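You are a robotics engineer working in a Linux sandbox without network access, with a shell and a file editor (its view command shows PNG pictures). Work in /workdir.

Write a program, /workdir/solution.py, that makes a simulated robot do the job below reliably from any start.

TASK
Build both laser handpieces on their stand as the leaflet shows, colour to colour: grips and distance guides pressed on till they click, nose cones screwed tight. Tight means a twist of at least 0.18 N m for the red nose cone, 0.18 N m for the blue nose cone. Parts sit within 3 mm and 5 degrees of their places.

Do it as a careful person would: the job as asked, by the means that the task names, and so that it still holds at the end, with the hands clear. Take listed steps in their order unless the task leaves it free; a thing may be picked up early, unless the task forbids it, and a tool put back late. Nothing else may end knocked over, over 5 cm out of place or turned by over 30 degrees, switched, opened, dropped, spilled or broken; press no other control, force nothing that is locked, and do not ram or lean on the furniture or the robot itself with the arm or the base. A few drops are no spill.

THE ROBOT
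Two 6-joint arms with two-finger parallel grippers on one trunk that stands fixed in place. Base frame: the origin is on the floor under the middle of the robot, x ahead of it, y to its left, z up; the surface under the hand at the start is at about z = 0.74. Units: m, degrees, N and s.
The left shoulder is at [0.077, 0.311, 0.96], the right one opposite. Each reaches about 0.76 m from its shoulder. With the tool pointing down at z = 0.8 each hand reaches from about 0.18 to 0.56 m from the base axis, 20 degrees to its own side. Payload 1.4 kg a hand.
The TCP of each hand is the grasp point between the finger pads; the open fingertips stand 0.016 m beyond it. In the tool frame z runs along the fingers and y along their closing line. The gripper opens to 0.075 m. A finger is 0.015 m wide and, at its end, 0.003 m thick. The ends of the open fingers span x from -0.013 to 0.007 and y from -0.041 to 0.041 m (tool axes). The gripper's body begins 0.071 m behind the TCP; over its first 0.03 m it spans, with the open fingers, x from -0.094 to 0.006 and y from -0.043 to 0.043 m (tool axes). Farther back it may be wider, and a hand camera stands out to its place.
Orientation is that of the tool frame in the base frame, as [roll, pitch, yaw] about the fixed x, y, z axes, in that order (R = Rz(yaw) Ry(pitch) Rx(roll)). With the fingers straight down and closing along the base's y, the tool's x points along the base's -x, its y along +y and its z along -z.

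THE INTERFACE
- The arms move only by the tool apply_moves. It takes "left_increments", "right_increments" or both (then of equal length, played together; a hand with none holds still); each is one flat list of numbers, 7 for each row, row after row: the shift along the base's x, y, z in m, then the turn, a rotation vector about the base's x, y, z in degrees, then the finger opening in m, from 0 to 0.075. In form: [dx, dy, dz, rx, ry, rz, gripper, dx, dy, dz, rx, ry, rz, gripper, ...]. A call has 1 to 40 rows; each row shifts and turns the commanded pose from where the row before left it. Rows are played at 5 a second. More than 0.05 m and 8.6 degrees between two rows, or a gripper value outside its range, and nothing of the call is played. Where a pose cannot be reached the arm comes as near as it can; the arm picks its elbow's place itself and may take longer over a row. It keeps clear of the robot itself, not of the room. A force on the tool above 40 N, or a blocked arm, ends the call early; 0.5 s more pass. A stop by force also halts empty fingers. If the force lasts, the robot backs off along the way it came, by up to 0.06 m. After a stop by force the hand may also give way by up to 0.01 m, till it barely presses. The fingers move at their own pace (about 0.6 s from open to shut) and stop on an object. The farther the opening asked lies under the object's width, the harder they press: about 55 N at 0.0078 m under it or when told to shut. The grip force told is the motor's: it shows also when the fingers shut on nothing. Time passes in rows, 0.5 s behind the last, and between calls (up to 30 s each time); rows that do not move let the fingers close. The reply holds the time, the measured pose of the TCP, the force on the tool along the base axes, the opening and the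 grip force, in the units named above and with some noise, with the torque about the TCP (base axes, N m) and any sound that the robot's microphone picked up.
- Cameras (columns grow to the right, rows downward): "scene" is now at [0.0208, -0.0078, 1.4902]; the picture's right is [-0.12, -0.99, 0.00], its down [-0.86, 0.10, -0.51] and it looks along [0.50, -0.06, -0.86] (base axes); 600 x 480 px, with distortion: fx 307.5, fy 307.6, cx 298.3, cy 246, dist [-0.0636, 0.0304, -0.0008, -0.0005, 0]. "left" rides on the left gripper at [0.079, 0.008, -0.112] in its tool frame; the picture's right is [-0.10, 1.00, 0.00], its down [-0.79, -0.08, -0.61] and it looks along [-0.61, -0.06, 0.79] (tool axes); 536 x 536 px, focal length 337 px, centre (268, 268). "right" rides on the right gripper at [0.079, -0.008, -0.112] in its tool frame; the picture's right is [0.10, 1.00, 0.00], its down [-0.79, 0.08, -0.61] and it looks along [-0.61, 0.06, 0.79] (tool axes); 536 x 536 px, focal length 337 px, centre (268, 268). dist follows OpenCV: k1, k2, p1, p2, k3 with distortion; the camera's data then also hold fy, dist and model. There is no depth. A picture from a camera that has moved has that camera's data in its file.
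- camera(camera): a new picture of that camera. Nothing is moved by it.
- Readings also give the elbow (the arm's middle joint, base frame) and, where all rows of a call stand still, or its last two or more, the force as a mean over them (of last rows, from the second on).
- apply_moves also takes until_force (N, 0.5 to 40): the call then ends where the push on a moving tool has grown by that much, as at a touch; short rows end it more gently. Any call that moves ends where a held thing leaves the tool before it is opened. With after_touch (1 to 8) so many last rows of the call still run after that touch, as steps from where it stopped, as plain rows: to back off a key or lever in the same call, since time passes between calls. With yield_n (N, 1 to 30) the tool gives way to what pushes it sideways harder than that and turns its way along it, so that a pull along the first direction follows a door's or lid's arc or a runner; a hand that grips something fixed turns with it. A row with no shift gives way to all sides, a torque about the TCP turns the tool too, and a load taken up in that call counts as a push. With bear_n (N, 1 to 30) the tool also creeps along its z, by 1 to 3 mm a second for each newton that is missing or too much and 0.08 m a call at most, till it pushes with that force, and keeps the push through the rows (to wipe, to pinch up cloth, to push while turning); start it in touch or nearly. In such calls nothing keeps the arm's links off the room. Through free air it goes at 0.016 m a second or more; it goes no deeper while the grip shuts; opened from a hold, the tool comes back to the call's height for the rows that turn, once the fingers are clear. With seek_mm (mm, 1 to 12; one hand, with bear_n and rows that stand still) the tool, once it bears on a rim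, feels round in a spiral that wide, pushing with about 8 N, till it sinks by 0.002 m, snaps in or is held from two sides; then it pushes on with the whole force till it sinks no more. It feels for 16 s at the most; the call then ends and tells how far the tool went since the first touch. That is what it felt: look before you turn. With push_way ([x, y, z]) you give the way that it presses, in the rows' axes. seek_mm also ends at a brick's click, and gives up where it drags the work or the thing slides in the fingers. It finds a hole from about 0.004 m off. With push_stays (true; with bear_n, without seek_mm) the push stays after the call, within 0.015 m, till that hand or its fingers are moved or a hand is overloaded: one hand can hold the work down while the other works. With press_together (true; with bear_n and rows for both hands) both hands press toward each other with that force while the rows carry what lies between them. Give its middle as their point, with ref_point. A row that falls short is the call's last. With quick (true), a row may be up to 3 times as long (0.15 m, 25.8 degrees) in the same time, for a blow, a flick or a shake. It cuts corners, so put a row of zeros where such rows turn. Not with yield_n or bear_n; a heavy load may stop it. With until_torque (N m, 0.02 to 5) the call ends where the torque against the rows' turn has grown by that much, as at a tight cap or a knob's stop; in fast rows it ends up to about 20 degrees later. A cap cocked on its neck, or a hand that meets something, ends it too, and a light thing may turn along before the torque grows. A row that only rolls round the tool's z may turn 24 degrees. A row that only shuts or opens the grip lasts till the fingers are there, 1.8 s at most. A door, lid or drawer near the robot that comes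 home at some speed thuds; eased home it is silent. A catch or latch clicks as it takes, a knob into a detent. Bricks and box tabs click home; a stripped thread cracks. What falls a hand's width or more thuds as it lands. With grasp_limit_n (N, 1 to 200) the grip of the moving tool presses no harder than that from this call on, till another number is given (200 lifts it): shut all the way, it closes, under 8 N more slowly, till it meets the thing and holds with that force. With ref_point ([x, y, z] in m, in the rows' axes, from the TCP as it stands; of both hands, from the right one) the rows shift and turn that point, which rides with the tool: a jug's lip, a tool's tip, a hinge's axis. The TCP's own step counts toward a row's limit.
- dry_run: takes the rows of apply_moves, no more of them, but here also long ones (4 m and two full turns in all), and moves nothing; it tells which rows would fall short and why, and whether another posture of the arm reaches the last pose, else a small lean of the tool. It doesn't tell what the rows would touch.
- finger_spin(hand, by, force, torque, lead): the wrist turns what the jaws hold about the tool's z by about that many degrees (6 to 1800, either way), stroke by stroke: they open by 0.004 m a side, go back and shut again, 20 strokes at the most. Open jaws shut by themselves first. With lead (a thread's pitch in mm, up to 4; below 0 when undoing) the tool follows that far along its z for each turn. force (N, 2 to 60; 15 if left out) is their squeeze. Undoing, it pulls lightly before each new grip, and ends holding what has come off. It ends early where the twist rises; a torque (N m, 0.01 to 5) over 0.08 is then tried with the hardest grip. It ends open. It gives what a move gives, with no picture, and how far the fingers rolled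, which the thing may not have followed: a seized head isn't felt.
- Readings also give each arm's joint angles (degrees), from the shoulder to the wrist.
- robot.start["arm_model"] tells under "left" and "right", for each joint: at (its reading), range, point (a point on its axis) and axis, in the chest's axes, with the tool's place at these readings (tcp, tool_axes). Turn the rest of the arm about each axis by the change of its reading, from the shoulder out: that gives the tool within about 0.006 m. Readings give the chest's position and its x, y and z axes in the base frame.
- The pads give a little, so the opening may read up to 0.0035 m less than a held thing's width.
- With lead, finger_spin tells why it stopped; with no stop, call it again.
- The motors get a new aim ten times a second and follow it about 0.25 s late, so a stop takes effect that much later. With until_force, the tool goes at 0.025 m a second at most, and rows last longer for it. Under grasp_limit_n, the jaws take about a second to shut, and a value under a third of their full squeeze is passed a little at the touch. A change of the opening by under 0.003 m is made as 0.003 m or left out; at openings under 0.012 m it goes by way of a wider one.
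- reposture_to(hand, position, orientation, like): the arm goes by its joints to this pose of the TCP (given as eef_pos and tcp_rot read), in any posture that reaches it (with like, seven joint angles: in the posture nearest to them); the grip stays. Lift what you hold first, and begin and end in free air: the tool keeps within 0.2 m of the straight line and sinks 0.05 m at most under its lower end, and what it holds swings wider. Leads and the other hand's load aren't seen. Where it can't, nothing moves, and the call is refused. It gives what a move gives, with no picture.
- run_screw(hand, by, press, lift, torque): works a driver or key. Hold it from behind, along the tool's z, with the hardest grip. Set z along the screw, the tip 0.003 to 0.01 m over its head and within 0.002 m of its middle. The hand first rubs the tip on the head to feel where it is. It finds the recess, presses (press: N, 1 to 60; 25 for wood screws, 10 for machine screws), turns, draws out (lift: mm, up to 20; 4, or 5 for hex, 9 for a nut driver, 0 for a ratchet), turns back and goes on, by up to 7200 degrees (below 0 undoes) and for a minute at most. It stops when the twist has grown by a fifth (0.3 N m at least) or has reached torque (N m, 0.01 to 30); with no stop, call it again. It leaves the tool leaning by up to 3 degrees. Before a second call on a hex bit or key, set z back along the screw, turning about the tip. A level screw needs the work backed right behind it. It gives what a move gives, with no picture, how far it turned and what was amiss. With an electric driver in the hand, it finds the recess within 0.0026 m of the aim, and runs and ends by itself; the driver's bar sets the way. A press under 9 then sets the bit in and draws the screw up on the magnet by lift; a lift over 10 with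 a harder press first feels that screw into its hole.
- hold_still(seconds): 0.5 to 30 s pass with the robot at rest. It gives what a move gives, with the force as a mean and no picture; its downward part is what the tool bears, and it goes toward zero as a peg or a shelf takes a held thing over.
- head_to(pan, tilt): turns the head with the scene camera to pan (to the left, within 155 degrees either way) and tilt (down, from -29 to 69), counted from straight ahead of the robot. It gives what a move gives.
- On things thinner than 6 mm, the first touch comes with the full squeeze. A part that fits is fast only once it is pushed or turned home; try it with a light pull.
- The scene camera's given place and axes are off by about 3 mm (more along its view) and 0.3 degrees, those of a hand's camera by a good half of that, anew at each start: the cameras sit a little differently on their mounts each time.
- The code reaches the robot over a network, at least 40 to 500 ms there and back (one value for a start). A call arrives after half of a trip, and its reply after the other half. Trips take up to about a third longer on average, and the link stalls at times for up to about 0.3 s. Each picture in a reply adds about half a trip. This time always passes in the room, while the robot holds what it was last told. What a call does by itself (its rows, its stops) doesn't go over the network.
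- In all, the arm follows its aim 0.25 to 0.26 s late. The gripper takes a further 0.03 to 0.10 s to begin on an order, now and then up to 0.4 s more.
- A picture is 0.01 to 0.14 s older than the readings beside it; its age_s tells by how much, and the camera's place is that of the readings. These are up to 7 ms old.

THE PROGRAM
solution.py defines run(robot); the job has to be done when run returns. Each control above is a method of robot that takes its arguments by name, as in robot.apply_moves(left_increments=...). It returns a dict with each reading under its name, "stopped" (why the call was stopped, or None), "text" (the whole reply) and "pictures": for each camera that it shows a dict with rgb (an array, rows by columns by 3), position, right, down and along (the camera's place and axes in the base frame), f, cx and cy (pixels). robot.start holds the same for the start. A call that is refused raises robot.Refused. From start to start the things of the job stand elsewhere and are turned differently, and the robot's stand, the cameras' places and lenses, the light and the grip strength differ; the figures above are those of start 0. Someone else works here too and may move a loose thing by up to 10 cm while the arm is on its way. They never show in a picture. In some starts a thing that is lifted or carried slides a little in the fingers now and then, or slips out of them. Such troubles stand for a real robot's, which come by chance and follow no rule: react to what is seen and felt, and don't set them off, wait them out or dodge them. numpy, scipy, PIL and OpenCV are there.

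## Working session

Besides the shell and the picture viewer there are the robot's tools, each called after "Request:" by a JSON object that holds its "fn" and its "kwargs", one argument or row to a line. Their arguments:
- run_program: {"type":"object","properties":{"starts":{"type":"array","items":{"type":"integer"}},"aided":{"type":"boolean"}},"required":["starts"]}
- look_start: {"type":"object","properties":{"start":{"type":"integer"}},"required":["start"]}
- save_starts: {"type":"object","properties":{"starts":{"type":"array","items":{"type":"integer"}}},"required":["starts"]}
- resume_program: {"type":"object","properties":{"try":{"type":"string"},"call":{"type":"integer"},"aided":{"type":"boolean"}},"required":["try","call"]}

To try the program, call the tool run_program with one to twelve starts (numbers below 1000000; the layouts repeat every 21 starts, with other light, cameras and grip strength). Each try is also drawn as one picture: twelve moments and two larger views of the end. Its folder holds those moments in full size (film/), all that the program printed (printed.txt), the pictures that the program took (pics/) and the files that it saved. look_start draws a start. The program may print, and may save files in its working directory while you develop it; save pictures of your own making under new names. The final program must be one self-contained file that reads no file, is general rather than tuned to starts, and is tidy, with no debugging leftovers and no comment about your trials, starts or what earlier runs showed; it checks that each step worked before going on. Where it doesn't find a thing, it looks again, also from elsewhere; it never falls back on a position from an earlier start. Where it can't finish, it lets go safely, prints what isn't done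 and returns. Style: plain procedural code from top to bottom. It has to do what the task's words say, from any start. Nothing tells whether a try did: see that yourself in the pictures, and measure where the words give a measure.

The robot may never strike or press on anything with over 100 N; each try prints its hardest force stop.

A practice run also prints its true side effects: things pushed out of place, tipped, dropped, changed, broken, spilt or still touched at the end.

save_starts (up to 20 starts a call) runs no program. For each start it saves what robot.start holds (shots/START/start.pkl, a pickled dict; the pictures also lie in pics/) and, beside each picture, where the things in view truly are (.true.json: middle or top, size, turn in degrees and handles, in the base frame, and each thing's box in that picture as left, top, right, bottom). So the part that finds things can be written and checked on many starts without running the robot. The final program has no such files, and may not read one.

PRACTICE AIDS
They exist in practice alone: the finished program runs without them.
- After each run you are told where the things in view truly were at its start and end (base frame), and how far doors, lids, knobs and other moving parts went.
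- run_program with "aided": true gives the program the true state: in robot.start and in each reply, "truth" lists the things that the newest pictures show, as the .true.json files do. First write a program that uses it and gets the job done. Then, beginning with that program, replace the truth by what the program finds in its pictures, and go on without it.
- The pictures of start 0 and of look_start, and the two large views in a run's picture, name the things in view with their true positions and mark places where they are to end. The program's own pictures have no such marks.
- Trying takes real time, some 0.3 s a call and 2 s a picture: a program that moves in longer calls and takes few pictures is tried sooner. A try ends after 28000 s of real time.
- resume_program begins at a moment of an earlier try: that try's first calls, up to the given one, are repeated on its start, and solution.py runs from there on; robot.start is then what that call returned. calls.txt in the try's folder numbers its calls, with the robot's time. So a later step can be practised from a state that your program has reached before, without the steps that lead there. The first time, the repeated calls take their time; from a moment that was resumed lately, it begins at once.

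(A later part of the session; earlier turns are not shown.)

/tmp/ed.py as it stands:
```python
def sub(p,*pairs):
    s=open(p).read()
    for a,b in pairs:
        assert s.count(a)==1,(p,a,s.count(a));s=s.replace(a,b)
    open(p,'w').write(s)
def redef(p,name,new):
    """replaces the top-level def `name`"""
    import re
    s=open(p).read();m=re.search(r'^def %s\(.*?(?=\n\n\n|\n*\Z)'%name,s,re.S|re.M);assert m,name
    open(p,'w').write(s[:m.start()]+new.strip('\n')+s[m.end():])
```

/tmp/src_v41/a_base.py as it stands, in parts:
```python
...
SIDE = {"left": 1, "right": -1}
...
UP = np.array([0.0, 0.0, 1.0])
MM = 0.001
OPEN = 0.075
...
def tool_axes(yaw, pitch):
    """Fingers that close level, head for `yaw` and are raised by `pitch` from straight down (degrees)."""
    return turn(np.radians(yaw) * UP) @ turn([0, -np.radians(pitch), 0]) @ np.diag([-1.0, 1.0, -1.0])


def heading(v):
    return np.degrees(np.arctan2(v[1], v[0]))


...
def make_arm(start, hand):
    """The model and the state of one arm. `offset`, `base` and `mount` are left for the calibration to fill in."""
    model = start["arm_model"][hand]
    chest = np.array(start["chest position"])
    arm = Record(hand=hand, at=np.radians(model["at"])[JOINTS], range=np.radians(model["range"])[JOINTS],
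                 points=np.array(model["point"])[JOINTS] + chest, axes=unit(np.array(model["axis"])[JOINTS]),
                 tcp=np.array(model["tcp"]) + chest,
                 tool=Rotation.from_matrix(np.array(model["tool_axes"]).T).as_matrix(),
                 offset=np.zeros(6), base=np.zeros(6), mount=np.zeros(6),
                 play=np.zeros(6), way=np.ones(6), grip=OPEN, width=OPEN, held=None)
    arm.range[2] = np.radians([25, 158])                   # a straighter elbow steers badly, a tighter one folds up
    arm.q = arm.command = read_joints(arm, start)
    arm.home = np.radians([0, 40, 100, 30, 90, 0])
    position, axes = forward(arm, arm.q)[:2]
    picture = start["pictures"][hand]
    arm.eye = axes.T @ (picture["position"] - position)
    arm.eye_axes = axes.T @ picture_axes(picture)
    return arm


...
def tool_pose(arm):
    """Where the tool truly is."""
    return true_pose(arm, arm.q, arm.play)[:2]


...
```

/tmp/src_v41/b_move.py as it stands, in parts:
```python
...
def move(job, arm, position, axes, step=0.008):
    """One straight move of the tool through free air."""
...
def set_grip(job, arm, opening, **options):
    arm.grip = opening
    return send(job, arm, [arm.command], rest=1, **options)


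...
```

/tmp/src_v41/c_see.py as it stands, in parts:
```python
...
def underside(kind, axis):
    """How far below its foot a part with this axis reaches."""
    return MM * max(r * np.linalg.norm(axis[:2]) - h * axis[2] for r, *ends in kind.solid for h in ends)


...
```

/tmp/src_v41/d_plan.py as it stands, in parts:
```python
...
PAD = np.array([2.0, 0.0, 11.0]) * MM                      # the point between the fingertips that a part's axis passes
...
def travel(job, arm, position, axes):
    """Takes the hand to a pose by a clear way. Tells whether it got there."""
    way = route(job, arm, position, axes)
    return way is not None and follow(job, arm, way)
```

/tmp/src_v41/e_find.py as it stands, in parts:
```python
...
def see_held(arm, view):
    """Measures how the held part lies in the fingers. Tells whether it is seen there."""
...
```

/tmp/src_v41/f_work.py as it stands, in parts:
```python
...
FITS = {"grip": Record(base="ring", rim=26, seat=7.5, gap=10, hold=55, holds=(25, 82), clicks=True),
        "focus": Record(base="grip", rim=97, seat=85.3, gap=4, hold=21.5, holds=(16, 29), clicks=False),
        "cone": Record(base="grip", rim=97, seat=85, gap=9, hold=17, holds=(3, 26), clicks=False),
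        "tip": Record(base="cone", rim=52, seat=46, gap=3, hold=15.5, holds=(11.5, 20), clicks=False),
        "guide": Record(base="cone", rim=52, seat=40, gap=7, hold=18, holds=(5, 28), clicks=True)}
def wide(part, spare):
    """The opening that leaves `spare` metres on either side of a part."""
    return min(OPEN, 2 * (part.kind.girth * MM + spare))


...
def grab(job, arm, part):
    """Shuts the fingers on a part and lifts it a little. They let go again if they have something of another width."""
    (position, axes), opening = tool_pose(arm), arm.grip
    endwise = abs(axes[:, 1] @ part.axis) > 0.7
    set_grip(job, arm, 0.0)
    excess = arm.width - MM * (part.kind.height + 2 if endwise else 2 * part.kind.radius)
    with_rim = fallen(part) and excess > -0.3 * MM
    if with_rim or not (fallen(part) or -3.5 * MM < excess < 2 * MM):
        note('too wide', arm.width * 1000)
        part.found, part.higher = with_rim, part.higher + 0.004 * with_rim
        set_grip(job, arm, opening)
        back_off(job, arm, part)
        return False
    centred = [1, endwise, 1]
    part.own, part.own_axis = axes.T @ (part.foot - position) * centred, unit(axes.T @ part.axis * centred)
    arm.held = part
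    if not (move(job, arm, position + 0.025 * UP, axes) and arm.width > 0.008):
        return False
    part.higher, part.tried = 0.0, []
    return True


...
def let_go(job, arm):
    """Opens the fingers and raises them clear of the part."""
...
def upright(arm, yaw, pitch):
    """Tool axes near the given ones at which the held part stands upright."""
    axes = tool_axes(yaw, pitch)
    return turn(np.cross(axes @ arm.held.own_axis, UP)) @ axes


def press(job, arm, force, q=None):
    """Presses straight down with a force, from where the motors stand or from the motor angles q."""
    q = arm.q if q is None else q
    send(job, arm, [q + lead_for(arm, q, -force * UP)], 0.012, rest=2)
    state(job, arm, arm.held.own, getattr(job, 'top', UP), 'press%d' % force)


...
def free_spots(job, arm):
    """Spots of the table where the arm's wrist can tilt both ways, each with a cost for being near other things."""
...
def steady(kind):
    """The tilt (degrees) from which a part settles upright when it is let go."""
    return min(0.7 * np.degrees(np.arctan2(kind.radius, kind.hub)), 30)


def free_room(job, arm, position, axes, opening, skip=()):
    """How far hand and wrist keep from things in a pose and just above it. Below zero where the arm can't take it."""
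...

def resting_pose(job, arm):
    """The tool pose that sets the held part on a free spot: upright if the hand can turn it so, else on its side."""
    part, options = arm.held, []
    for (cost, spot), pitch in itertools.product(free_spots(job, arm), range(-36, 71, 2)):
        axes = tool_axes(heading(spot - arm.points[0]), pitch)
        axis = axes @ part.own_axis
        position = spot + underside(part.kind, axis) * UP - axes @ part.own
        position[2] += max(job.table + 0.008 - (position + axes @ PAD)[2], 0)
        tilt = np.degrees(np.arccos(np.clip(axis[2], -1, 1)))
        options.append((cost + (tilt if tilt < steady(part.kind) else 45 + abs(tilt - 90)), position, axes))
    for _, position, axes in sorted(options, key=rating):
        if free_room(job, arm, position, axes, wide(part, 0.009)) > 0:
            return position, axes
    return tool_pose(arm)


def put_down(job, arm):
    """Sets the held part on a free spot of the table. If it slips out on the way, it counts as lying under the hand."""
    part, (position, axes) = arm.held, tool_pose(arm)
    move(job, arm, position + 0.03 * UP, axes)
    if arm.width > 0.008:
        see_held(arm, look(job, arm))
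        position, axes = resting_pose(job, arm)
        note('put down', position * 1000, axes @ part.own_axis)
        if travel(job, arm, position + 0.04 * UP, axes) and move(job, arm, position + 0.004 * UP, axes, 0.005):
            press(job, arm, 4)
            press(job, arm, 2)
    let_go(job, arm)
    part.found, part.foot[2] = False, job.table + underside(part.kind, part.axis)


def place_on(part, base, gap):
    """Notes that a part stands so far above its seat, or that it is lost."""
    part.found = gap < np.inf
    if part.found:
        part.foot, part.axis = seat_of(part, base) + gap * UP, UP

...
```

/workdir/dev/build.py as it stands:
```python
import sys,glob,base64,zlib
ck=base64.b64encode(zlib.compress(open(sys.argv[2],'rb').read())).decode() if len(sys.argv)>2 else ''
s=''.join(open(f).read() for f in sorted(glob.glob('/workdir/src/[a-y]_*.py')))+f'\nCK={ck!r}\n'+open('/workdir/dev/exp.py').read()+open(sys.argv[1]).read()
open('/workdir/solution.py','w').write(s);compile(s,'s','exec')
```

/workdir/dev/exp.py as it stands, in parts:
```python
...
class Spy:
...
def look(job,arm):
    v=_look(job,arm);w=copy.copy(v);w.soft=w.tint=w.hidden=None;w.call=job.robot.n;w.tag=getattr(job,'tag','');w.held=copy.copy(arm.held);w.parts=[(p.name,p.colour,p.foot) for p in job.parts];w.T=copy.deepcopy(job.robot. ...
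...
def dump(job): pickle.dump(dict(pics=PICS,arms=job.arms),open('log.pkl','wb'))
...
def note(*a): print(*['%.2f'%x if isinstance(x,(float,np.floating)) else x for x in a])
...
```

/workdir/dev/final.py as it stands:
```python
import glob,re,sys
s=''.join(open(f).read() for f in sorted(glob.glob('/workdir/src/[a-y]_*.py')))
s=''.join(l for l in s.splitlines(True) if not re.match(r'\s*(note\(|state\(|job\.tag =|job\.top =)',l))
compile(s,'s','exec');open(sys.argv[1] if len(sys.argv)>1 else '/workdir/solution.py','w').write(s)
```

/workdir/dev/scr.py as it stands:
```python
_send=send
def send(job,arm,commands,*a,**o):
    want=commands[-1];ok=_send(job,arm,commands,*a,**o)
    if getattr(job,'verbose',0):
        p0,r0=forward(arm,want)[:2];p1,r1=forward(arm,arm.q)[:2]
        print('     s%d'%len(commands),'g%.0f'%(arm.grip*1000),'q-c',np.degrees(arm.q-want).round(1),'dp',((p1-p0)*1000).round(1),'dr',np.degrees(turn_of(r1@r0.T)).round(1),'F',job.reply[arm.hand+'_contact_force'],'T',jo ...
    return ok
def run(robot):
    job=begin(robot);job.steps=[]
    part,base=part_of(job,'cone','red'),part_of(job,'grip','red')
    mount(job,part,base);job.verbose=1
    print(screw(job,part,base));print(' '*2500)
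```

```bash
cd /workdir; python3 - <<'E'
exec(open('/tmp/ed.py').read())
p='src/f_work.py'
redef(p,'resting_pose','''
def resting_poses(job, arm):
    """Tool poses that set the held part on free spots, the best first: upright if possible, else on its side."""
    part, options, poses = arm.held, [], []
    for (cost, spot), pitch in itertools.product(free_spots(job, arm), range(-36, 71, 2)):
        axes = tool_axes(heading(spot - arm.points[0]), pitch)
        axis = axes @ part.own_axis
        position = spot + underside(part.kind, axis) * UP - axes @ part.own
        position[2] += max(job.table + 0.008 - (position + axes @ PAD)[2], 0)
        tilt = np.degrees(np.arccos(np.clip(axis[2], -1, 1)))
        options.append((cost + (tilt if tilt < steady(part.kind) else 45 + abs(tilt - 90)), position, axes))
    for _, position, axes in sorted(options, key=rating):
        apart = all(np.linalg.norm(position - other) > 0.025 for other, _ in poses)
        if len(poses) < 4 and apart and free_room(job, arm, position, axes, wide(part, 0.009)) > 0:
            poses.append((position, axes))
    return poses


def grips_something(job, arm):
    """Shuts the fingers anew and tells whether anything is between them."""
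    set_grip(job, arm, 0.0)
    return arm.width > 0.008
''')
redef(p,'put_down','''
def put_down(job, arm):
    """Sets the held part on a free spot of the table that the arm gets to, or else back where it was taken.

    If it slips out on the way, it counts as lying under the hand."""
    part, (position, axes) = arm.held, tool_pose(arm)
    move(job, arm, position + 0.03 * UP, axes)
    if arm.width > 0.008:
        see_held(arm, look(job, arm))
        for position, axes in resting_poses(job, arm) + [arm.taken_at]:
            note('put down', position * 1000, axes @ part.own_axis)
            if travel(job, arm, position + 0.04 * UP, axes) and move(job, arm, position + 0.004 * UP, axes, 0.005):
                press(job, arm, 4)
                press(job, arm, 2)
                break
            if not grips_something(job, arm):
                break
    let_go(job, arm)
    part.found, part.foot[2] = False, job.table + underside(part.kind, part.axis)
''')
sub(p,("""    set_grip(job, arm, 0.0)
    if arm.width > 0.008:
        put_down(job, arm)
        return
""","""    if grips_something(job, arm):
        put_down(job, arm)
        return
"""),("    arm.held = part\n","    arm.held, arm.taken_at = part, (position, axes)\n"))
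sub('src/a_base.py',("width=OPEN, held=None)","width=OPEN, held=None, taken_at=None)"))
E
grep -n "resting_pose\b" -r src; python3 dev/build.py dev/full.py; cat dev/exp.py | head -90; cat /tmp/sum.py /tmp/scr.py
```

```text
import pickle,time,base64,zlib,copy
np.set_printoptions(precision=2,suppress=True,linewidth=220)
class Spy:
    def __init__(s,robot,n=0): s.r=robot;s.n=n;s.start=robot.start;s.Refused=robot.Refused;s.T={}
    def __getattr__(s,k):
        f=getattr(s.r,k)
        def g(**o):
            r=f(**o);s.n+=1
            for t in r.get('truth',[]): s.T[t['name']+(str(int(t['centre'][2]>0.8)) if t['name']=='tip lens' else '')]=t
            ex=[x for x in r['text'].split('\n') if not x.startswith(('left_','right_','time','chest','head','left joints','right joints','truth','stops so far'))] if k!='camera' else []
            if ex: print('   #%d'%s.n,' | '.join(ex)[:300])
            return r
        return g
PICS=[]
_look=look
def look(job,arm):
    v=_look(job,arm);w=copy.copy(v);w.soft=w.tint=w.hidden=None;w.call=job.robot.n;w.tag=getattr(job,'tag','');w.held=copy.copy(arm.held);w.parts=[(p.name,p.colour,p.foot) for p in job.parts];w.T=copy.deepcopy(job.robot.T);PICS.append(w);return v
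def save(job,name):
    r=job.robot;job.robot=None;rep=job.reply;job.reply={k:v for k,v in rep.items() if k not in('pictures','truth')}
    pickle.dump((r.n,job),open(f'ck_{name}.pkl','wb'));job.robot=r;print('checkpoint',name,r.n)
def dump(job): pickle.dump(dict(pics=PICS,arms=job.arms),open('log.pkl','wb'))
def begin(robot):
    if CK:
        n,job=pickle.loads(zlib.decompress(base64.b64decode(CK)));job.robot=Spy(robot,n)
        for p in job.parts: p.kind=KINDS[p.name]
        return job
    job=make_job(Spy(robot))
    views=[v for h in HANDS for v in survey(job,job.arms[h])]
    calibrate(job.arms,views)
    for p in job.parts: find(job,views,p)
    job.taken=[p.foot for p in placed(job)]
    job.table=np.median([p.foot[2] for p in placed(job) if not p.mounted])-0.004;note('table',job.table*1000)
    for w,v in zip(PICS,views): w.eye,w.axes,w.tool,w.tool_axes=v.eye,v.axes,v.tool,v.tool_axes
    save(job,'found')
    return job
def state(job,a,own=None,goal=None,tag=''):
    p,r=tool_pose(a);rep=job.reply;h=a.hand;F=tool_axes(heading(p-a.points[0]),0)@np.diag([-1,1,-1])
    e='' if own is None else F.T@(p+r@own-goal)*1000
    tilt='' if a.held is None else np.degrees(F.T@(r@a.held.own_axis))[:2].round(1)
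    print(' ',tag,'e',e,'t',tilt,'F',(F.T@rep[h+'_contact_force']).round(1),'w %.1f'%(a.width*1000))
def note(*a): print(*['%.2f'%x if isinstance(x,(float,np.floating)) else x for x in a])
def tru(job,p):
    n={'grip':'%s handpiece grip','cone':'%s nose cone','focus':'%s focus lens','guide':'%s distance guide'}
    t=job.robot.T.get('tip lens1' if p.name=='tip' else n[p.name]%p.colour)
    return t and (t['centre'][:2],t['yaw'],t['tilt'],t['foot_top_z'])
import sys,glob,re
for d in sorted(glob.glob(f'/workdir/runs/{sys.argv[1]}_start*')):
    L=open(d+'/printed.txt').read().split('\n');out=[];cur=''
    for l in L:
        l=re.sub(' +',' ',l).strip()
        if l.startswith("====="):
            n=n if cur==l[6:] else 0;cur=l[6:]
        if l.startswith('plan'):
            n+=1
            if n>1: out.append(f'{cur}: replan{n}')
        if l.startswith(("lens un","DROP",'too wide','true','put down','Not done','Both','The ','Trace','righting')) or (l.startswith('find') and cur): out.append(f'{cur}: {l[:90]}')
        if l.startswith('#') and 'torque grew' not in l and 'stops so far' not in l and not l.endswith('heard: snap'): out.append(f'{cur}: {l[:110]}')
    print(d[-12:]);print('   '+'\n   '.join(out[:int(sys.argv[2]) if len(sys.argv)>2 else 14]))
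import glob,re,sys
for d in sorted(glob.glob(f'/workdir/runs/{sys.argv[1]}_start*')):
    out=[];seq=[]
    def flush():
        if seq:
            r0=seq[0][0]-seq[0][1];o=[(-(a-b-r0)+180)%360-180 for a,b,_,_ in seq]
            out.append(f"n{len(seq)-1} "+' '.join(f"{x:.0f}({s[2]:.0f}/{s[3]})" for x,s in list(zip(o,seq))[-4:])+f' grip{seq[-1][1]-seq[0][1]:.0f}')
    for l in open(d+'/printed.txt'):
        y=re.findall(r'\], (-?[\d.]+), \d+, \[',l)
        if l.startswith('strokes') and len(y)==2: flush();seq=[(float(y[0]),float(y[1]),0,'')]
        if l.startswith('stroke ') and len(y)==2: seq.append((float(y[0]),float(y[1]),float(l.split()[2]),l.split()[4]))
    flush();print(d[-3:],' | '.join(out))
```

Request:
{"fn": "run_program", "kwargs": {
  "starts": [149],
  "aided": true
}}

```text
start 149: the program ran to its end; ended at 894 s after 516 calls; force stops 0; side effects: none; picture: runs/044_start149/film.png
truly, at the start (base frame, m): handpiece stand middle [0.512, 0.029, 0.762], turned 14.0 degrees; red focus lens middle [0.48, -0.195, 0.757], turned -90.0 degrees; tip lens middle [0.525, -0.215, 0.752], turned -90.0 degrees; blue focus lens middle [0.48, -0.285, 0.757], turned -90.0 degrees; tip lens middle [0.525, -0.265, 0.752], turned -90.0 degrees; red handpiece grip middle [0.569, 0.195, 0.792], turned -90.0 degrees; red nose cone middle [0.488, 0.284, 0.77], turned -90.0 degrees; red distance guide middle [0.57, -0.298, 0.771], turned -90.0 degrees; blue handpiece grip middle [0.568, 0.285, 0.792], turned -90.0 degrees; blue nose cone middle [0.489, 0.194, 0.77], turned -90.0 degrees; blue distance guide middle [0.57, -0.182, 0.771], turned -90.0 degrees; optics tray middle [0.525, -0.24, 0.747], turned -90.0 degrees; grip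 tray middle [0.529, 0.24, 0.747], turned -90.0 degrees
truly, at the end (base frame, m): handpiece stand middle [0.512, 0.029, 0.762], turned 14.0 degrees; red handpiece grip middle [0.454, 0.02, 0.816], turned -116.0 degrees; red nose cone middle [0.454, 0.02, 0.878], turned -141.0 degrees; red distance guide middle [0.454, 0.02, 0.919], turned -53.0 degrees; blue handpiece grip middle [0.566, 0.049, 0.816], turned -122.0 degrees; blue nose cone middle [0.566, 0.049, 0.878], turned -128.0 degrees; blue distance guide middle [0.566, 0.049, 0.919], turned -58.0 degrees; optics tray middle [0.525, -0.24, 0.747], turned -90.0 degrees; grip tray middle [0.529, 0.24, 0.747], turned -90.0 degrees
```

```bash
cd /workdir; python3 /tmp/scr.py 044; python3 /tmp/sum.py 044; cat > dev/putback.py <<'E'
exec(open('/dev/null').read())
_run,_mount,_make=run,mount,make_job
JOB=[]
def make_job(robot):
    JOB.append(_make(robot));return JOB[0]
def run(robot):
    try: _run(Spy(robot))
    finally:
        dump(JOB[0]);print(' '*2500)
_insert,_poses=insert,resting_poses
DONE=set();N=[0]
def insert(job,arm,base,yaw,pitch):
    part=arm.held
    if id(part) not in DONE and part.colour!='blue' and (part.name,'x') not in DONE:
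        DONE.add(id(part));DONE.add((part.name,'x'))
        axes=upright(arm,yaw,pitch);travel(job,arm,base.foot+(FITS[part.name].rim+28)*MM*UP-axes@part.own,axes)
        note('DROP (refused insert)');return False
    return _insert(job,arm,base,yaw,pitch)
def resting_poses(job,arm):
    N[0]+=1;poses=_poses(job,arm);note('put down options',len(poses))
    s=SIDE[arm.hand]
    bad=(np.array([0.275,-s*0.008,0.785]),tool_axes(-s*43,52))
    return [bad]+(poses if N[0]%2 else [])
E
sed -i 1d dev/putback.py; python3 dev/build.py dev/putback.py
```

```text
149 n13 11(10/-0.09) 18(9/-0.14) 19(13/-0.02) 20(3/-0.25) grip-7 | n10 -157(132/0.06) -26(132/0.02) 17(45/-0.14) 18(2/-0.16) grip-3
044_start149
   tip gold: replan2
   guide red: Both handpieces are built.
```

Request:
{"fn": "run_program", "kwargs": {
  "starts": [149,150,151,152],
  "aided": true
}}

```text
start 149: the program ran to its end; ended at 1151 s after 673 calls; force stops 0; side effects: none; picture: runs/045_start149/film.png
truly, at the start (base frame, m): handpiece stand middle [0.512, 0.029, 0.762], turned 14.0 degrees; red focus lens middle [0.48, -0.195, 0.757], turned -90.0 degrees; tip lens middle [0.525, -0.215, 0.752], turned -90.0 degrees; blue focus lens middle [0.48, -0.285, 0.757], turned -90.0 degrees; tip lens middle [0.525, -0.265, 0.752], turned -90.0 degrees; red handpiece grip middle [0.569, 0.195, 0.792], turned -90.0 degrees; red nose cone middle [0.488, 0.284, 0.77], turned -90.0 degrees; red distance guide middle [0.57, -0.298, 0.771], turned -90.0 degrees; blue handpiece grip middle [0.568, 0.285, 0.792], turned -90.0 degrees; blue nose cone middle [0.489, 0.194, 0.77], turned -90.0 degrees; blue distance guide middle [0.57, -0.182, 0.771], turned -90.0 degrees; optics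 tray middle [0.525, -0.24, 0.747], turned -90.0 degrees; grip tray middle [0.529, 0.24, 0.747], turned -90.0 degrees
truly, at the end (base frame, m): handpiece stand middle [0.512, 0.029, 0.762], turned 15.0 degrees; tip lens middle [0.566, 0.05, 0.906], turned -13.0 degrees; tip lens middle [0.454, 0.021, 0.906], turned -55.0 degrees; red handpiece grip middle [0.454, 0.02, 0.816], turned -117.0 degrees; red nose cone middle [0.454, 0.02, 0.878], turned -137.0 degrees; red distance guide middle [0.454, 0.02, 0.919], turned -23.0 degrees; blue handpiece grip middle [0.566, 0.05, 0.816], turned -117.0 degrees; blue nose cone middle [0.566, 0.05, 0.878], turned -126.0 degrees; blue distance guide middle [0.566, 0.05, 0.919], turned -59.0 degrees; grip tray middle [0.529, 0.24, 0.747], turned -90.0 degrees; optics tray middle [0.525, -0.24, 0.747], turned -90.0 degrees

start 150: the program ran to its end; ended at 1260 s after 716 calls; force stops 0; side effects: none; picture: runs/045_start150/film.png
truly, at the start (base frame, m): handpiece stand middle [0.446, 0.066, 0.762], turned -76.0 degrees; red focus lens middle [0.48, -0.145, 0.757], turned -90.0 degrees; tip lens middle [0.525, -0.165, 0.752], turned -90.0 degrees; blue focus lens middle [0.48, -0.235, 0.757], turned -90.0 degrees; tip lens middle [0.525, -0.215, 0.752], turned -90.0 degrees; red handpiece grip middle [0.565, 0.286, 0.792], turned -88.0 degrees; red nose cone middle [0.483, 0.374, 0.77], turned -88.0 degrees; red distance guide middle [0.57, -0.248, 0.771], turned -90.0 degrees; blue handpiece grip middle [0.563, 0.376, 0.792], turned -88.0 degrees; blue nose cone middle [0.485, 0.284, 0.77], turned -88.0 degrees; blue distance guide middle [0.57, -0.132, 0.771], turned -90.0 degrees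; grip tray middle [0.524, 0.33, 0.747], turned -88.0 degrees; optics tray middle [0.525, -0.19, 0.747], turned -90.0 degrees
truly, at the end (base frame, m): handpiece stand middle [0.446, 0.066, 0.762], turned -76.0 degrees; tip lens middle [0.437, 0.123, 0.906], turned -50.0 degrees; tip lens middle [0.466, 0.011, 0.906], turned -64.0 degrees; red handpiece grip middle [0.437, 0.124, 0.816], turned -110.0 degrees; red nose cone middle [0.437, 0.124, 0.878], turned -141.0 degrees; red distance guide middle [0.437, 0.124, 0.919], turned -14.0 degrees; blue handpiece grip middle [0.466, 0.011, 0.816], turned -138.0 degrees; blue nose cone middle [0.466, 0.011, 0.878], turned -145.0 degrees; blue distance guide middle [0.466, 0.011, 0.919], turned -72.0 degrees; grip tray middle [0.524, 0.33, 0.747], turned -88.0 degrees; optics tray middle [0.525, -0.19, 0.747], turned -90.0 degrees

start 151: the program ran to its end; ended at 1284 s after 692 calls; force stops 0; side effects: none; picture: runs/045_start151/film.png
truly, at the start (base frame, m): handpiece stand middle [0.494, 0.016, 0.762], turned -142.0 degrees; red focus lens middle [0.48, -0.195, 0.757], turned -90.0 degrees; tip lens middle [0.525, -0.215, 0.752], turned -90.0 degrees; blue focus lens middle [0.48, -0.285, 0.757], turned -90.0 degrees; tip lens middle [0.525, -0.265, 0.752], turned -90.0 degrees; red handpiece grip middle [0.564, 0.211, 0.792], turned -93.0 degrees; red nose cone middle [0.489, 0.305, 0.77], turned -93.0 degrees; red distance guide middle [0.57, -0.298, 0.771], turned -90.0 degrees; blue handpiece grip middle [0.569, 0.301, 0.792], turned -93.0 degrees; blue nose cone middle [0.484, 0.215, 0.77], turned -93.0 degrees; blue distance guide middle [0.57, -0.182, 0.771],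 turned -90.0 degrees; optics tray middle [0.525, -0.24, 0.747], turned -90.0 degrees; grip tray middle [0.527, 0.258, 0.747], turned -93.0 degrees
truly, at the end (base frame, m): handpiece stand middle [0.494, 0.016, 0.762], turned -142.0 degrees; tip lens middle [0.544, 0.047, 0.906], turned -22.0 degrees; red handpiece grip middle [0.544, 0.047, 0.816], turned -114.0 degrees; red nose cone middle [0.544, 0.047, 0.878], turned -149.0 degrees; red distance guide middle [0.544, 0.047, 0.919], turned -14.0 degrees; blue handpiece grip middle [0.452, -0.024, 0.816], turned -134.0 degrees; blue nose cone middle [0.452, -0.024, 0.878], turned -140.0 degrees; blue distance guide middle [0.452, -0.024, 0.919], turned -68.0 degrees; grip tray middle [0.527, 0.258, 0.747], turned -93.0 degrees; optics tray middle [0.525, -0.24, 0.747], turned -90.0 degrees

start 152: the program ran to its end; ended at 1414 s after 678 calls; force stops 0; side effects: none; picture: runs/045_start152/film.png
truly, at the start (base frame, m): handpiece stand middle [0.439, 0.146, 0.762], turned 30.0 degrees; red focus lens middle [0.48, -0.095, 0.757], turned -90.0 degrees; tip lens middle [0.525, -0.115, 0.752], turned -90.0 degrees; blue focus lens middle [0.48, -0.185, 0.757], turned -90.0 degrees; tip lens middle [0.525, -0.165, 0.752], turned -90.0 degrees; red handpiece grip middle [0.581, 0.346, 0.792], turned -85.0 degrees; red nose cone middle [0.494, 0.429, 0.77], turned -85.0 degrees; red distance guide middle [0.57, -0.198, 0.771], turned -90.0 degrees; blue handpiece grip middle [0.574, 0.435, 0.792], turned -85.0 degrees; blue nose cone middle [0.501, 0.339, 0.77], turned -85.0 degrees; blue distance guide middle [0.57, -0.082, 0.771], turned -90.0 degrees; grip tray middle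 [0.538, 0.387, 0.747], turned -85.0 degrees; optics tray middle [0.525, -0.14, 0.747], turned -90.0 degrees
truly, at the end (base frame, m): handpiece stand middle [0.439, 0.146, 0.762], turned 30.0 degrees; tip lens middle [0.486, 0.181, 0.906], turned -88.0 degrees; tip lens middle [0.386, 0.122, 0.906], turned -43.0 degrees; red handpiece grip middle [0.386, 0.122, 0.816], turned -123.0 degrees; red nose cone middle [0.386, 0.122, 0.878], turned -144.0 degrees; red distance guide middle [0.386, 0.122, 0.919], turned -27.0 degrees; blue handpiece grip middle [0.486, 0.18, 0.816], turned -118.0 degrees; blue nose cone middle [0.486, 0.18, 0.878], turned -125.0 degrees; blue distance guide middle [0.486, 0.18, 0.919], turned -69.0 degrees; grip tray middle [0.538, 0.387, 0.747], turned -85.0 degrees; optics tray middle [0.525, -0.14, 0.747], turned -90.0 degrees
```

```bash
cd /workdir; python3 /tmp/scr.py 045; python3 /tmp/sum.py 045 40 | cut -c1-130 | head -110
```

```text
149 n11 -124(119/0.10) -4(120/0.05) 18(24/-0.10) 20(4/-0.42) grip-2 | n10 -154(131/0.03) -23(132/0.02) 16(40/-0.14) 18(3/-0.04) grip-3
150 n10 -161(132/0.08) -31(131/0.03) 18(51/-0.12) 20(6/-0.10) grip-3 | n11 -27(132/0.04) 13(41/-0.06) 15(11/-0.07) 15(3/-0.12) grip-6
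151 n11 -23(132/0.04) 13(40/-0.10) 18(8/-0.11) 22(5/-0.08) grip-6 | n10 -160(132/0.08) -28(132/0.03) 15(44/-0.15) 17(3/-0.11) grip-3
152 n10 -153(132/0.07) -18(133/0.06) 14(31/-0.10) 16(6/-0.11) grip-2 | n10 -154(132/0.01) -21(132/0.06) 17(38/-0.07) 18(2/-0.08) grip-2
045_start149
   grip red: DROP (refused insert)
   grip red: put down options 4
   grip red: put down [275. -8. 785.] [-0.45 0.41 0.79]
   grip red: put down [302.15 21.2 808.75] [ 0.01 -0.01 1. ]
   grip red: find grip red [296.04 27.48 743.34] [0. 0. 1.] 0.80 534.93
   grip red: replan2
   focus red: DROP (refused insert)
   focus red: put down options 4
   focus red: put down [275. 8. 785.] [-0.32 -0.3 0.9 ]
   focus red: put down [ 473.42 -197.68 780.09] [0.02 0. 1. ]
   focus red: find focus red [ 466.92 -197.32 748.91] [0. 0. 1.] 0.98 413.00
   focus red: replan2
   cone red: DROP (refused insert)
   cone red: put down options 4
   cone red: put down [275. -8. 785.] [-0.45 0.43 0.79]
   cone red: put down [302. 21.86 770.19] [0. 0.01 1. ]
   cone red: find cone red [299.61 26.25 744.01] [0. 0. 1.] 0.66 304.49
   cone red: replan2
   tip gold: DROP (refused insert)
   tip gold: put down options 4
   tip gold: put down [275. 8. 785.] [-0.05 -0.05 1. ]
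   tip gold: put down [ 515.47 -216.8 772.27] [-0.03 -0. 1. ]
   tip gold: find tip gold [ 510.78 -219.36 748.64] [0. 0. 1.] 0.84 224.96
   tip gold: replan2
   tip gold: replan3
   guide red: DROP (refused insert)
   guide red: put down options 4
   guide red: put down [275. 8. 785.] [-0.28 -0.26 0.93]
   guide red: put down [299.99 -24.05 773.83] [-0.01 -0. 1. ]
   guide red: find guide red [290.2 -34.81 743.59] [0. 0. 1.] 0.94 333.82
   guide red: replan2
   guide red: Both handpieces are built.
045_start150
   grip red: DROP (refused insert)
   grip red: put down options 4
   grip red: put down [275. -8. 785.] [-0.44 0.41 0.8 ]
   grip red: put down [300.63 23.15 804.18] [-0.01 0.01 1. ]
   grip red: find grip red [299.83 24.81 739.96] [0. 0. 1.] 0.78 522.81
   grip red: replan2
   grip red: put down options 4
   grip red: put down [275. -8. 785.] [-0.14 0.15 0.98]
   grip red: put down [299.93 24.62 805.52] [ 0.29 -0.32 0.9 ]
   grip red: find grip red [244.33 89.42 758.56] [ 0.66 -0.75 -0.01] 0.67 491.30
   grip red: righting 0.06
   grip red: put down options 4
   grip red: put down [275. -8. 785.] [ 0.15 -0.14 0.98]
   grip red: put down [286.47 -23.15 796.82] [ 0.04 -0.06 1. ]
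   grip red: find grip red [288. -23.41 740.01] [0. 0. 1.] 0.79 530.37
   grip red: replan3
   focus red: DROP (refused insert)
   focus red: put down options 4
   focus red: put down [275. 8. 785.] [-0.21 -0.2 0.96]
   focus red: put down [ 472.09 -146.28 774.91] [-0.01 -0. 1. ]
   focus red: find focus red [ 469.3 -145.02 743.83] [0. 0. 1.] 0.97 409.00
   focus red: replan2
   cone red: DROP (refused insert)
   cone red: put down options 4
   cone red: put down [275. -8. 785.] [-0.45 0.41 0.79]
   cone red: put down [302.21 21.7 766.49] [ 0. -0.01 1. ]
   cone red: find cone red [298.41 21.18 740.71] [0. 0. 1.] 0.60 276.06
   cone red: replan2
   tip gold: DROP (refused insert)
   tip gold: put down options 4
   tip gold: put down [275. 8. 785.] [-0.15 -0.14 0.98]
   tip gold: put down [ 515.76 -165.89 767.78] [-0.01 -0.01 1. ]
   tip gold: find tip gold [ 516.66 -165.95 743.63] [0. 0. 1.] 0.76 203.12
   tip gold: replan2
   tip gold: replan3
   guide red: DROP (refused insert)
   guide red: put down options 4
   guide red: put down [275. 8. 785.] [-0.14 -0.13 0.98]
   guide red: put down [298.46 -26.17 765.97] [0.01 0.01 1. ]
   guide red: find guide red [298.22 -20.24 740.77] [0. 0. 1.] 0.94 331.42
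045_start151
   grip red: DROP (refused insert)
   grip red: put down options 4
   grip red: put down [275. -8. 785.] [-0.33 0.31 0.89]
   grip red: put down [299.99 24.57 805.18] [-0.01 0.01 1. ]
   grip red: find grip red [298.21 25.67 741.64] [0. 0. 1.] 0.86 576.42
   grip red: replan2
   focus red: DROP (refused insert)
   focus red: put down options 4
   focus red: put down [275. 8. 785.] [-0.15 -0.14 0.98]
   focus red: put down [ 473.94 -196.67 776.56] [-0.01 0. 1. ]
   focus red: find focus red [ 470.68 -196.39 744.51] [0. 0. 1.] 0.95 402.00
   focus red: replan2
   cone red: DROP (refused insert)
   cone red: put down options 4
   cone red: put down [275. -8. 785.] [-0.28 0.26 0.92]
   cone red: put down [300.23 24.26 767.84] [-0.01 0. 1. ]
   cone red: find cone red [301.06 24.9 741.84] [0. 0. 1.] 0.72 328.28
   cone red: replan2
   tip gold: DROP (refused insert)
   tip gold: put down options 4
   tip gold: put down [275. 8. 785.] [-0.11 -0.1 0.99]
   tip gold: put down [ 520.06 -215.34 768.18] [-0.04 -0. 1. ]
   tip gold: find tip gold [ 520.1 -218.26 745.04] [0. 0. 1.] 0.73 195.98
   tip gold: replan2
   tip gold: replan3
   guide red: DROP (refused insert)
   guide red: put down options 4
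   guide red: put down [275. 8. 785.] [-0.09 -0.08 0.99]
   guide red: put down [297.85 -26.4 767.23] [-0.01 -0.01 1. ]
   guide red: find guide red [300.94 -28.13 739.96] [0. 0. 1.] 0.94 334.29
   guide red: replan2
   guide blue: Both handpieces are built.
045_start152
   grip red: DROP (refused insert)
   grip red: put down options 4
```

```bash
cd /workdir; grep -n "put down options" runs/045_start150/printed.txt | head -3; awk '/DROP/{c++} c==1' runs/045_start150/printed.txt | head -75 | cut -c1-200
```

```text
49:put down options 4
73:put down options 4
95:put down options 4
DROP (refused insert)
held [ 0.45 -0.05 -0.77] 0.28 0.87 5
put down options 4
put down [275.  -8. 785.] [-0.44  0.41  0.8 ]
route -0.06
put down [300.63  23.15 804.18] [-0.01  0.01  1.  ]
route 0.03
  press4 e [-115.79 -110.64  -44.58] t [-0.5 -0.3] F [ 2.1 -0.8  3.9] w 34.0
  press2 e [-115.65 -110.65  -44.37] t [-0.5 -0.3] F [ 1.  -0.7  2.6] w 34.0
route 0.04
route 0.07
route 0.10
route 0.10
find grip red [299.83  24.81 739.96] [0. 0. 1.] 0.78 522.81
===== grip red
plan 1.00 left -48.93 -25.48 15
route 0.07
   there grip red 0.77
route 0.03
loose [ 0.74 -0.52 -0.23] 0.79 0.77
loose [ 0.63 -0.73 -0.24] 0.74 0.77
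grasp [-0.63  0.39 -0.12]
held [-0.36 -0.21  0.15] 0.37 0.88 5
route 0.03
held [-28.55  -0.7   -1.94] 23.11 0.62 39
held [-1.45 -0.19 -3.81] 1.12 0.66 5
put down options 4
put down [275.  -8. 785.] [-0.14  0.15  0.98]
route -0.06
put down [299.93  24.62 805.52] [ 0.29 -0.32  0.9 ]
route 0.03
  press4 e [-134.88 -112.27  -42.56] t [22.3  0.5] F [1.2 0.  3. ] w 27.8
  press2 e [-134.46 -112.27  -42.7 ] t [22.3  0.5] F [1.3 0.4 1.8] w 27.8
route 0.04
route 0.09
route 0.09
route 0.09
find grip red [244.33  89.42 758.56] [ 0.66 -0.75 -0.01] 0.67 491.30
===== grip red
righting 0.06
route 0.11
   there grip red 0.75
route 0.04
loose [ 0.11  0.41 -0.2 ] 0.73 0.77
loose [-0.01 -0.63 -0.06] 0.68 0.77
grasp [-0.06  0.36 -0.1 ]
held [-0.62 -0.15 -2.02] 1.34 0.73 5
held [-0.11  0.01 -0.04] 0.32 0.75 5
put down options 4
put down [275.  -8. 785.] [ 0.15 -0.14  0.98]
route -0.06
put down [286.47 -23.15 796.82] [ 0.04 -0.06  1.  ]
route 0.06
  press4 e [ -72.12 -159.31  -42.46] t [ 4.1 -0.3] F [-1.  -1.   4.4] w 33.7
  press2 e [ -71.37 -159.34  -42.15] t [ 3.9 -0.3] F [-0.3 -1.   2.5] w 33.7
route 0.03
route 0.03
route 0.07
route 0.10
route 0.10
find grip red [288.   -23.41 740.01] [0. 0. 1.] 0.79 530.37
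===== grip red
plan 1.00 left -54.82 -25.48 15
route 0.02
route 0.04
   there grip red 0.77
route 0.03
loose [ 1.26 -0.48 -0.13] 0.80 0.77
loose [ 0.23 -0.77 -0.14] 0.72 0.77
grasp [0.27 0.45 0.77]
held [ 0.14 -0.37  0.15] 0.12 0.90 5
route 0.04
held [-0.   -0.17 -0.05] 0.04 0.89 5
stack ring [0.34 0.15 0.1 ] 0.97 52.64
  down e [-0.49  0.03 10.92] t [-0.1  0.4] F [ 0.6 -0.4 -0.5] w 33.7
```

```bash
cd /workdir; python3 dev/final.py; wc -l solution.py; awk 'length>120' solution.py | wc -l; grep -nE "note\(|state\(|pickle|open\(|truth|job\.tag|job\.top" solution.py; python3 -m pyflakes solution.py 2>&1 | head; diff /tmp/solution_v41.py solution.py; cp solution.py /tmp/solution_v46.py; rm -rf /tmp/src_v46; cp -r src /tmp/src_v46
```

```text
1491 solution.py
0
python3.13: No module named pyflakes
77c77
<                  play=np.zeros(6), way=np.ones(6), grip=OPEN, width=OPEN, held=None)
---
>                  play=np.zeros(6), way=np.ones(6), grip=OPEN, width=OPEN, held=None, taken_at=None)
1073c1073
<     arm.held = part
---
>     arm.held, arm.taken_at = part, (position, axes)
1292,1294c1292,1294
< def resting_pose(job, arm):
<     """The tool pose that sets the held part on a free spot: upright if the hand can turn it so, else on its side."""
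<     part, options = arm.held, []
---
> def resting_poses(job, arm):
>     """Tool poses that set the held part on free spots, the best first: upright if possible, else on its side."""
>     part, options, poses = arm.held, [], []
1303,1305c1303,1312
<         if free_room(job, arm, position, axes, wide(part, 0.009)) > 0:
<             return position, axes
<     return tool_pose(arm)
---
>         apart = all(np.linalg.norm(position - other) > 0.025 for other, _ in poses)
>         if len(poses) < 4 and apart and free_room(job, arm, position, axes, wide(part, 0.009)) > 0:
>             poses.append((position, axes))
>     return poses
> 
> 
> def grips_something(job, arm):
>     """Shuts the fingers anew and tells whether anything is between them."""
>     set_grip(job, arm, 0.0)
>     return arm.width > 0.008
1309c1316,1318
<     """Sets the held part on a free spot of the table. If it slips out on the way, it counts as lying under the hand."""
---
>     """Sets the held part on a free spot of the table that the arm gets to, or else back where it was taken.
> 
>     If it slips out on the way, it counts as lying under the hand."""
1314,1317c1323,1329
<         position, axes = resting_pose(job, arm)
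<         if travel(job, arm, position + 0.04 * UP, axes) and move(job, arm, position + 0.004 * UP, axes, 0.005):
<             press(job, arm, 4)
<             press(job, arm, 2)
---
>         for position, axes in resting_poses(job, arm) + [arm.taken_at]:
>             if travel(job, arm, position + 0.04 * UP, axes) and move(job, arm, position + 0.004 * UP, axes, 0.005):
>                 press(job, arm, 4)
>                 press(job, arm, 2)
>                 break
>             if not grips_something(job, arm):
>                 break
1332,1333c1344
<     set_grip(job, arm, 0.0)
<     if arm.width > 0.008:
---
>     if grips_something(job, arm):
```

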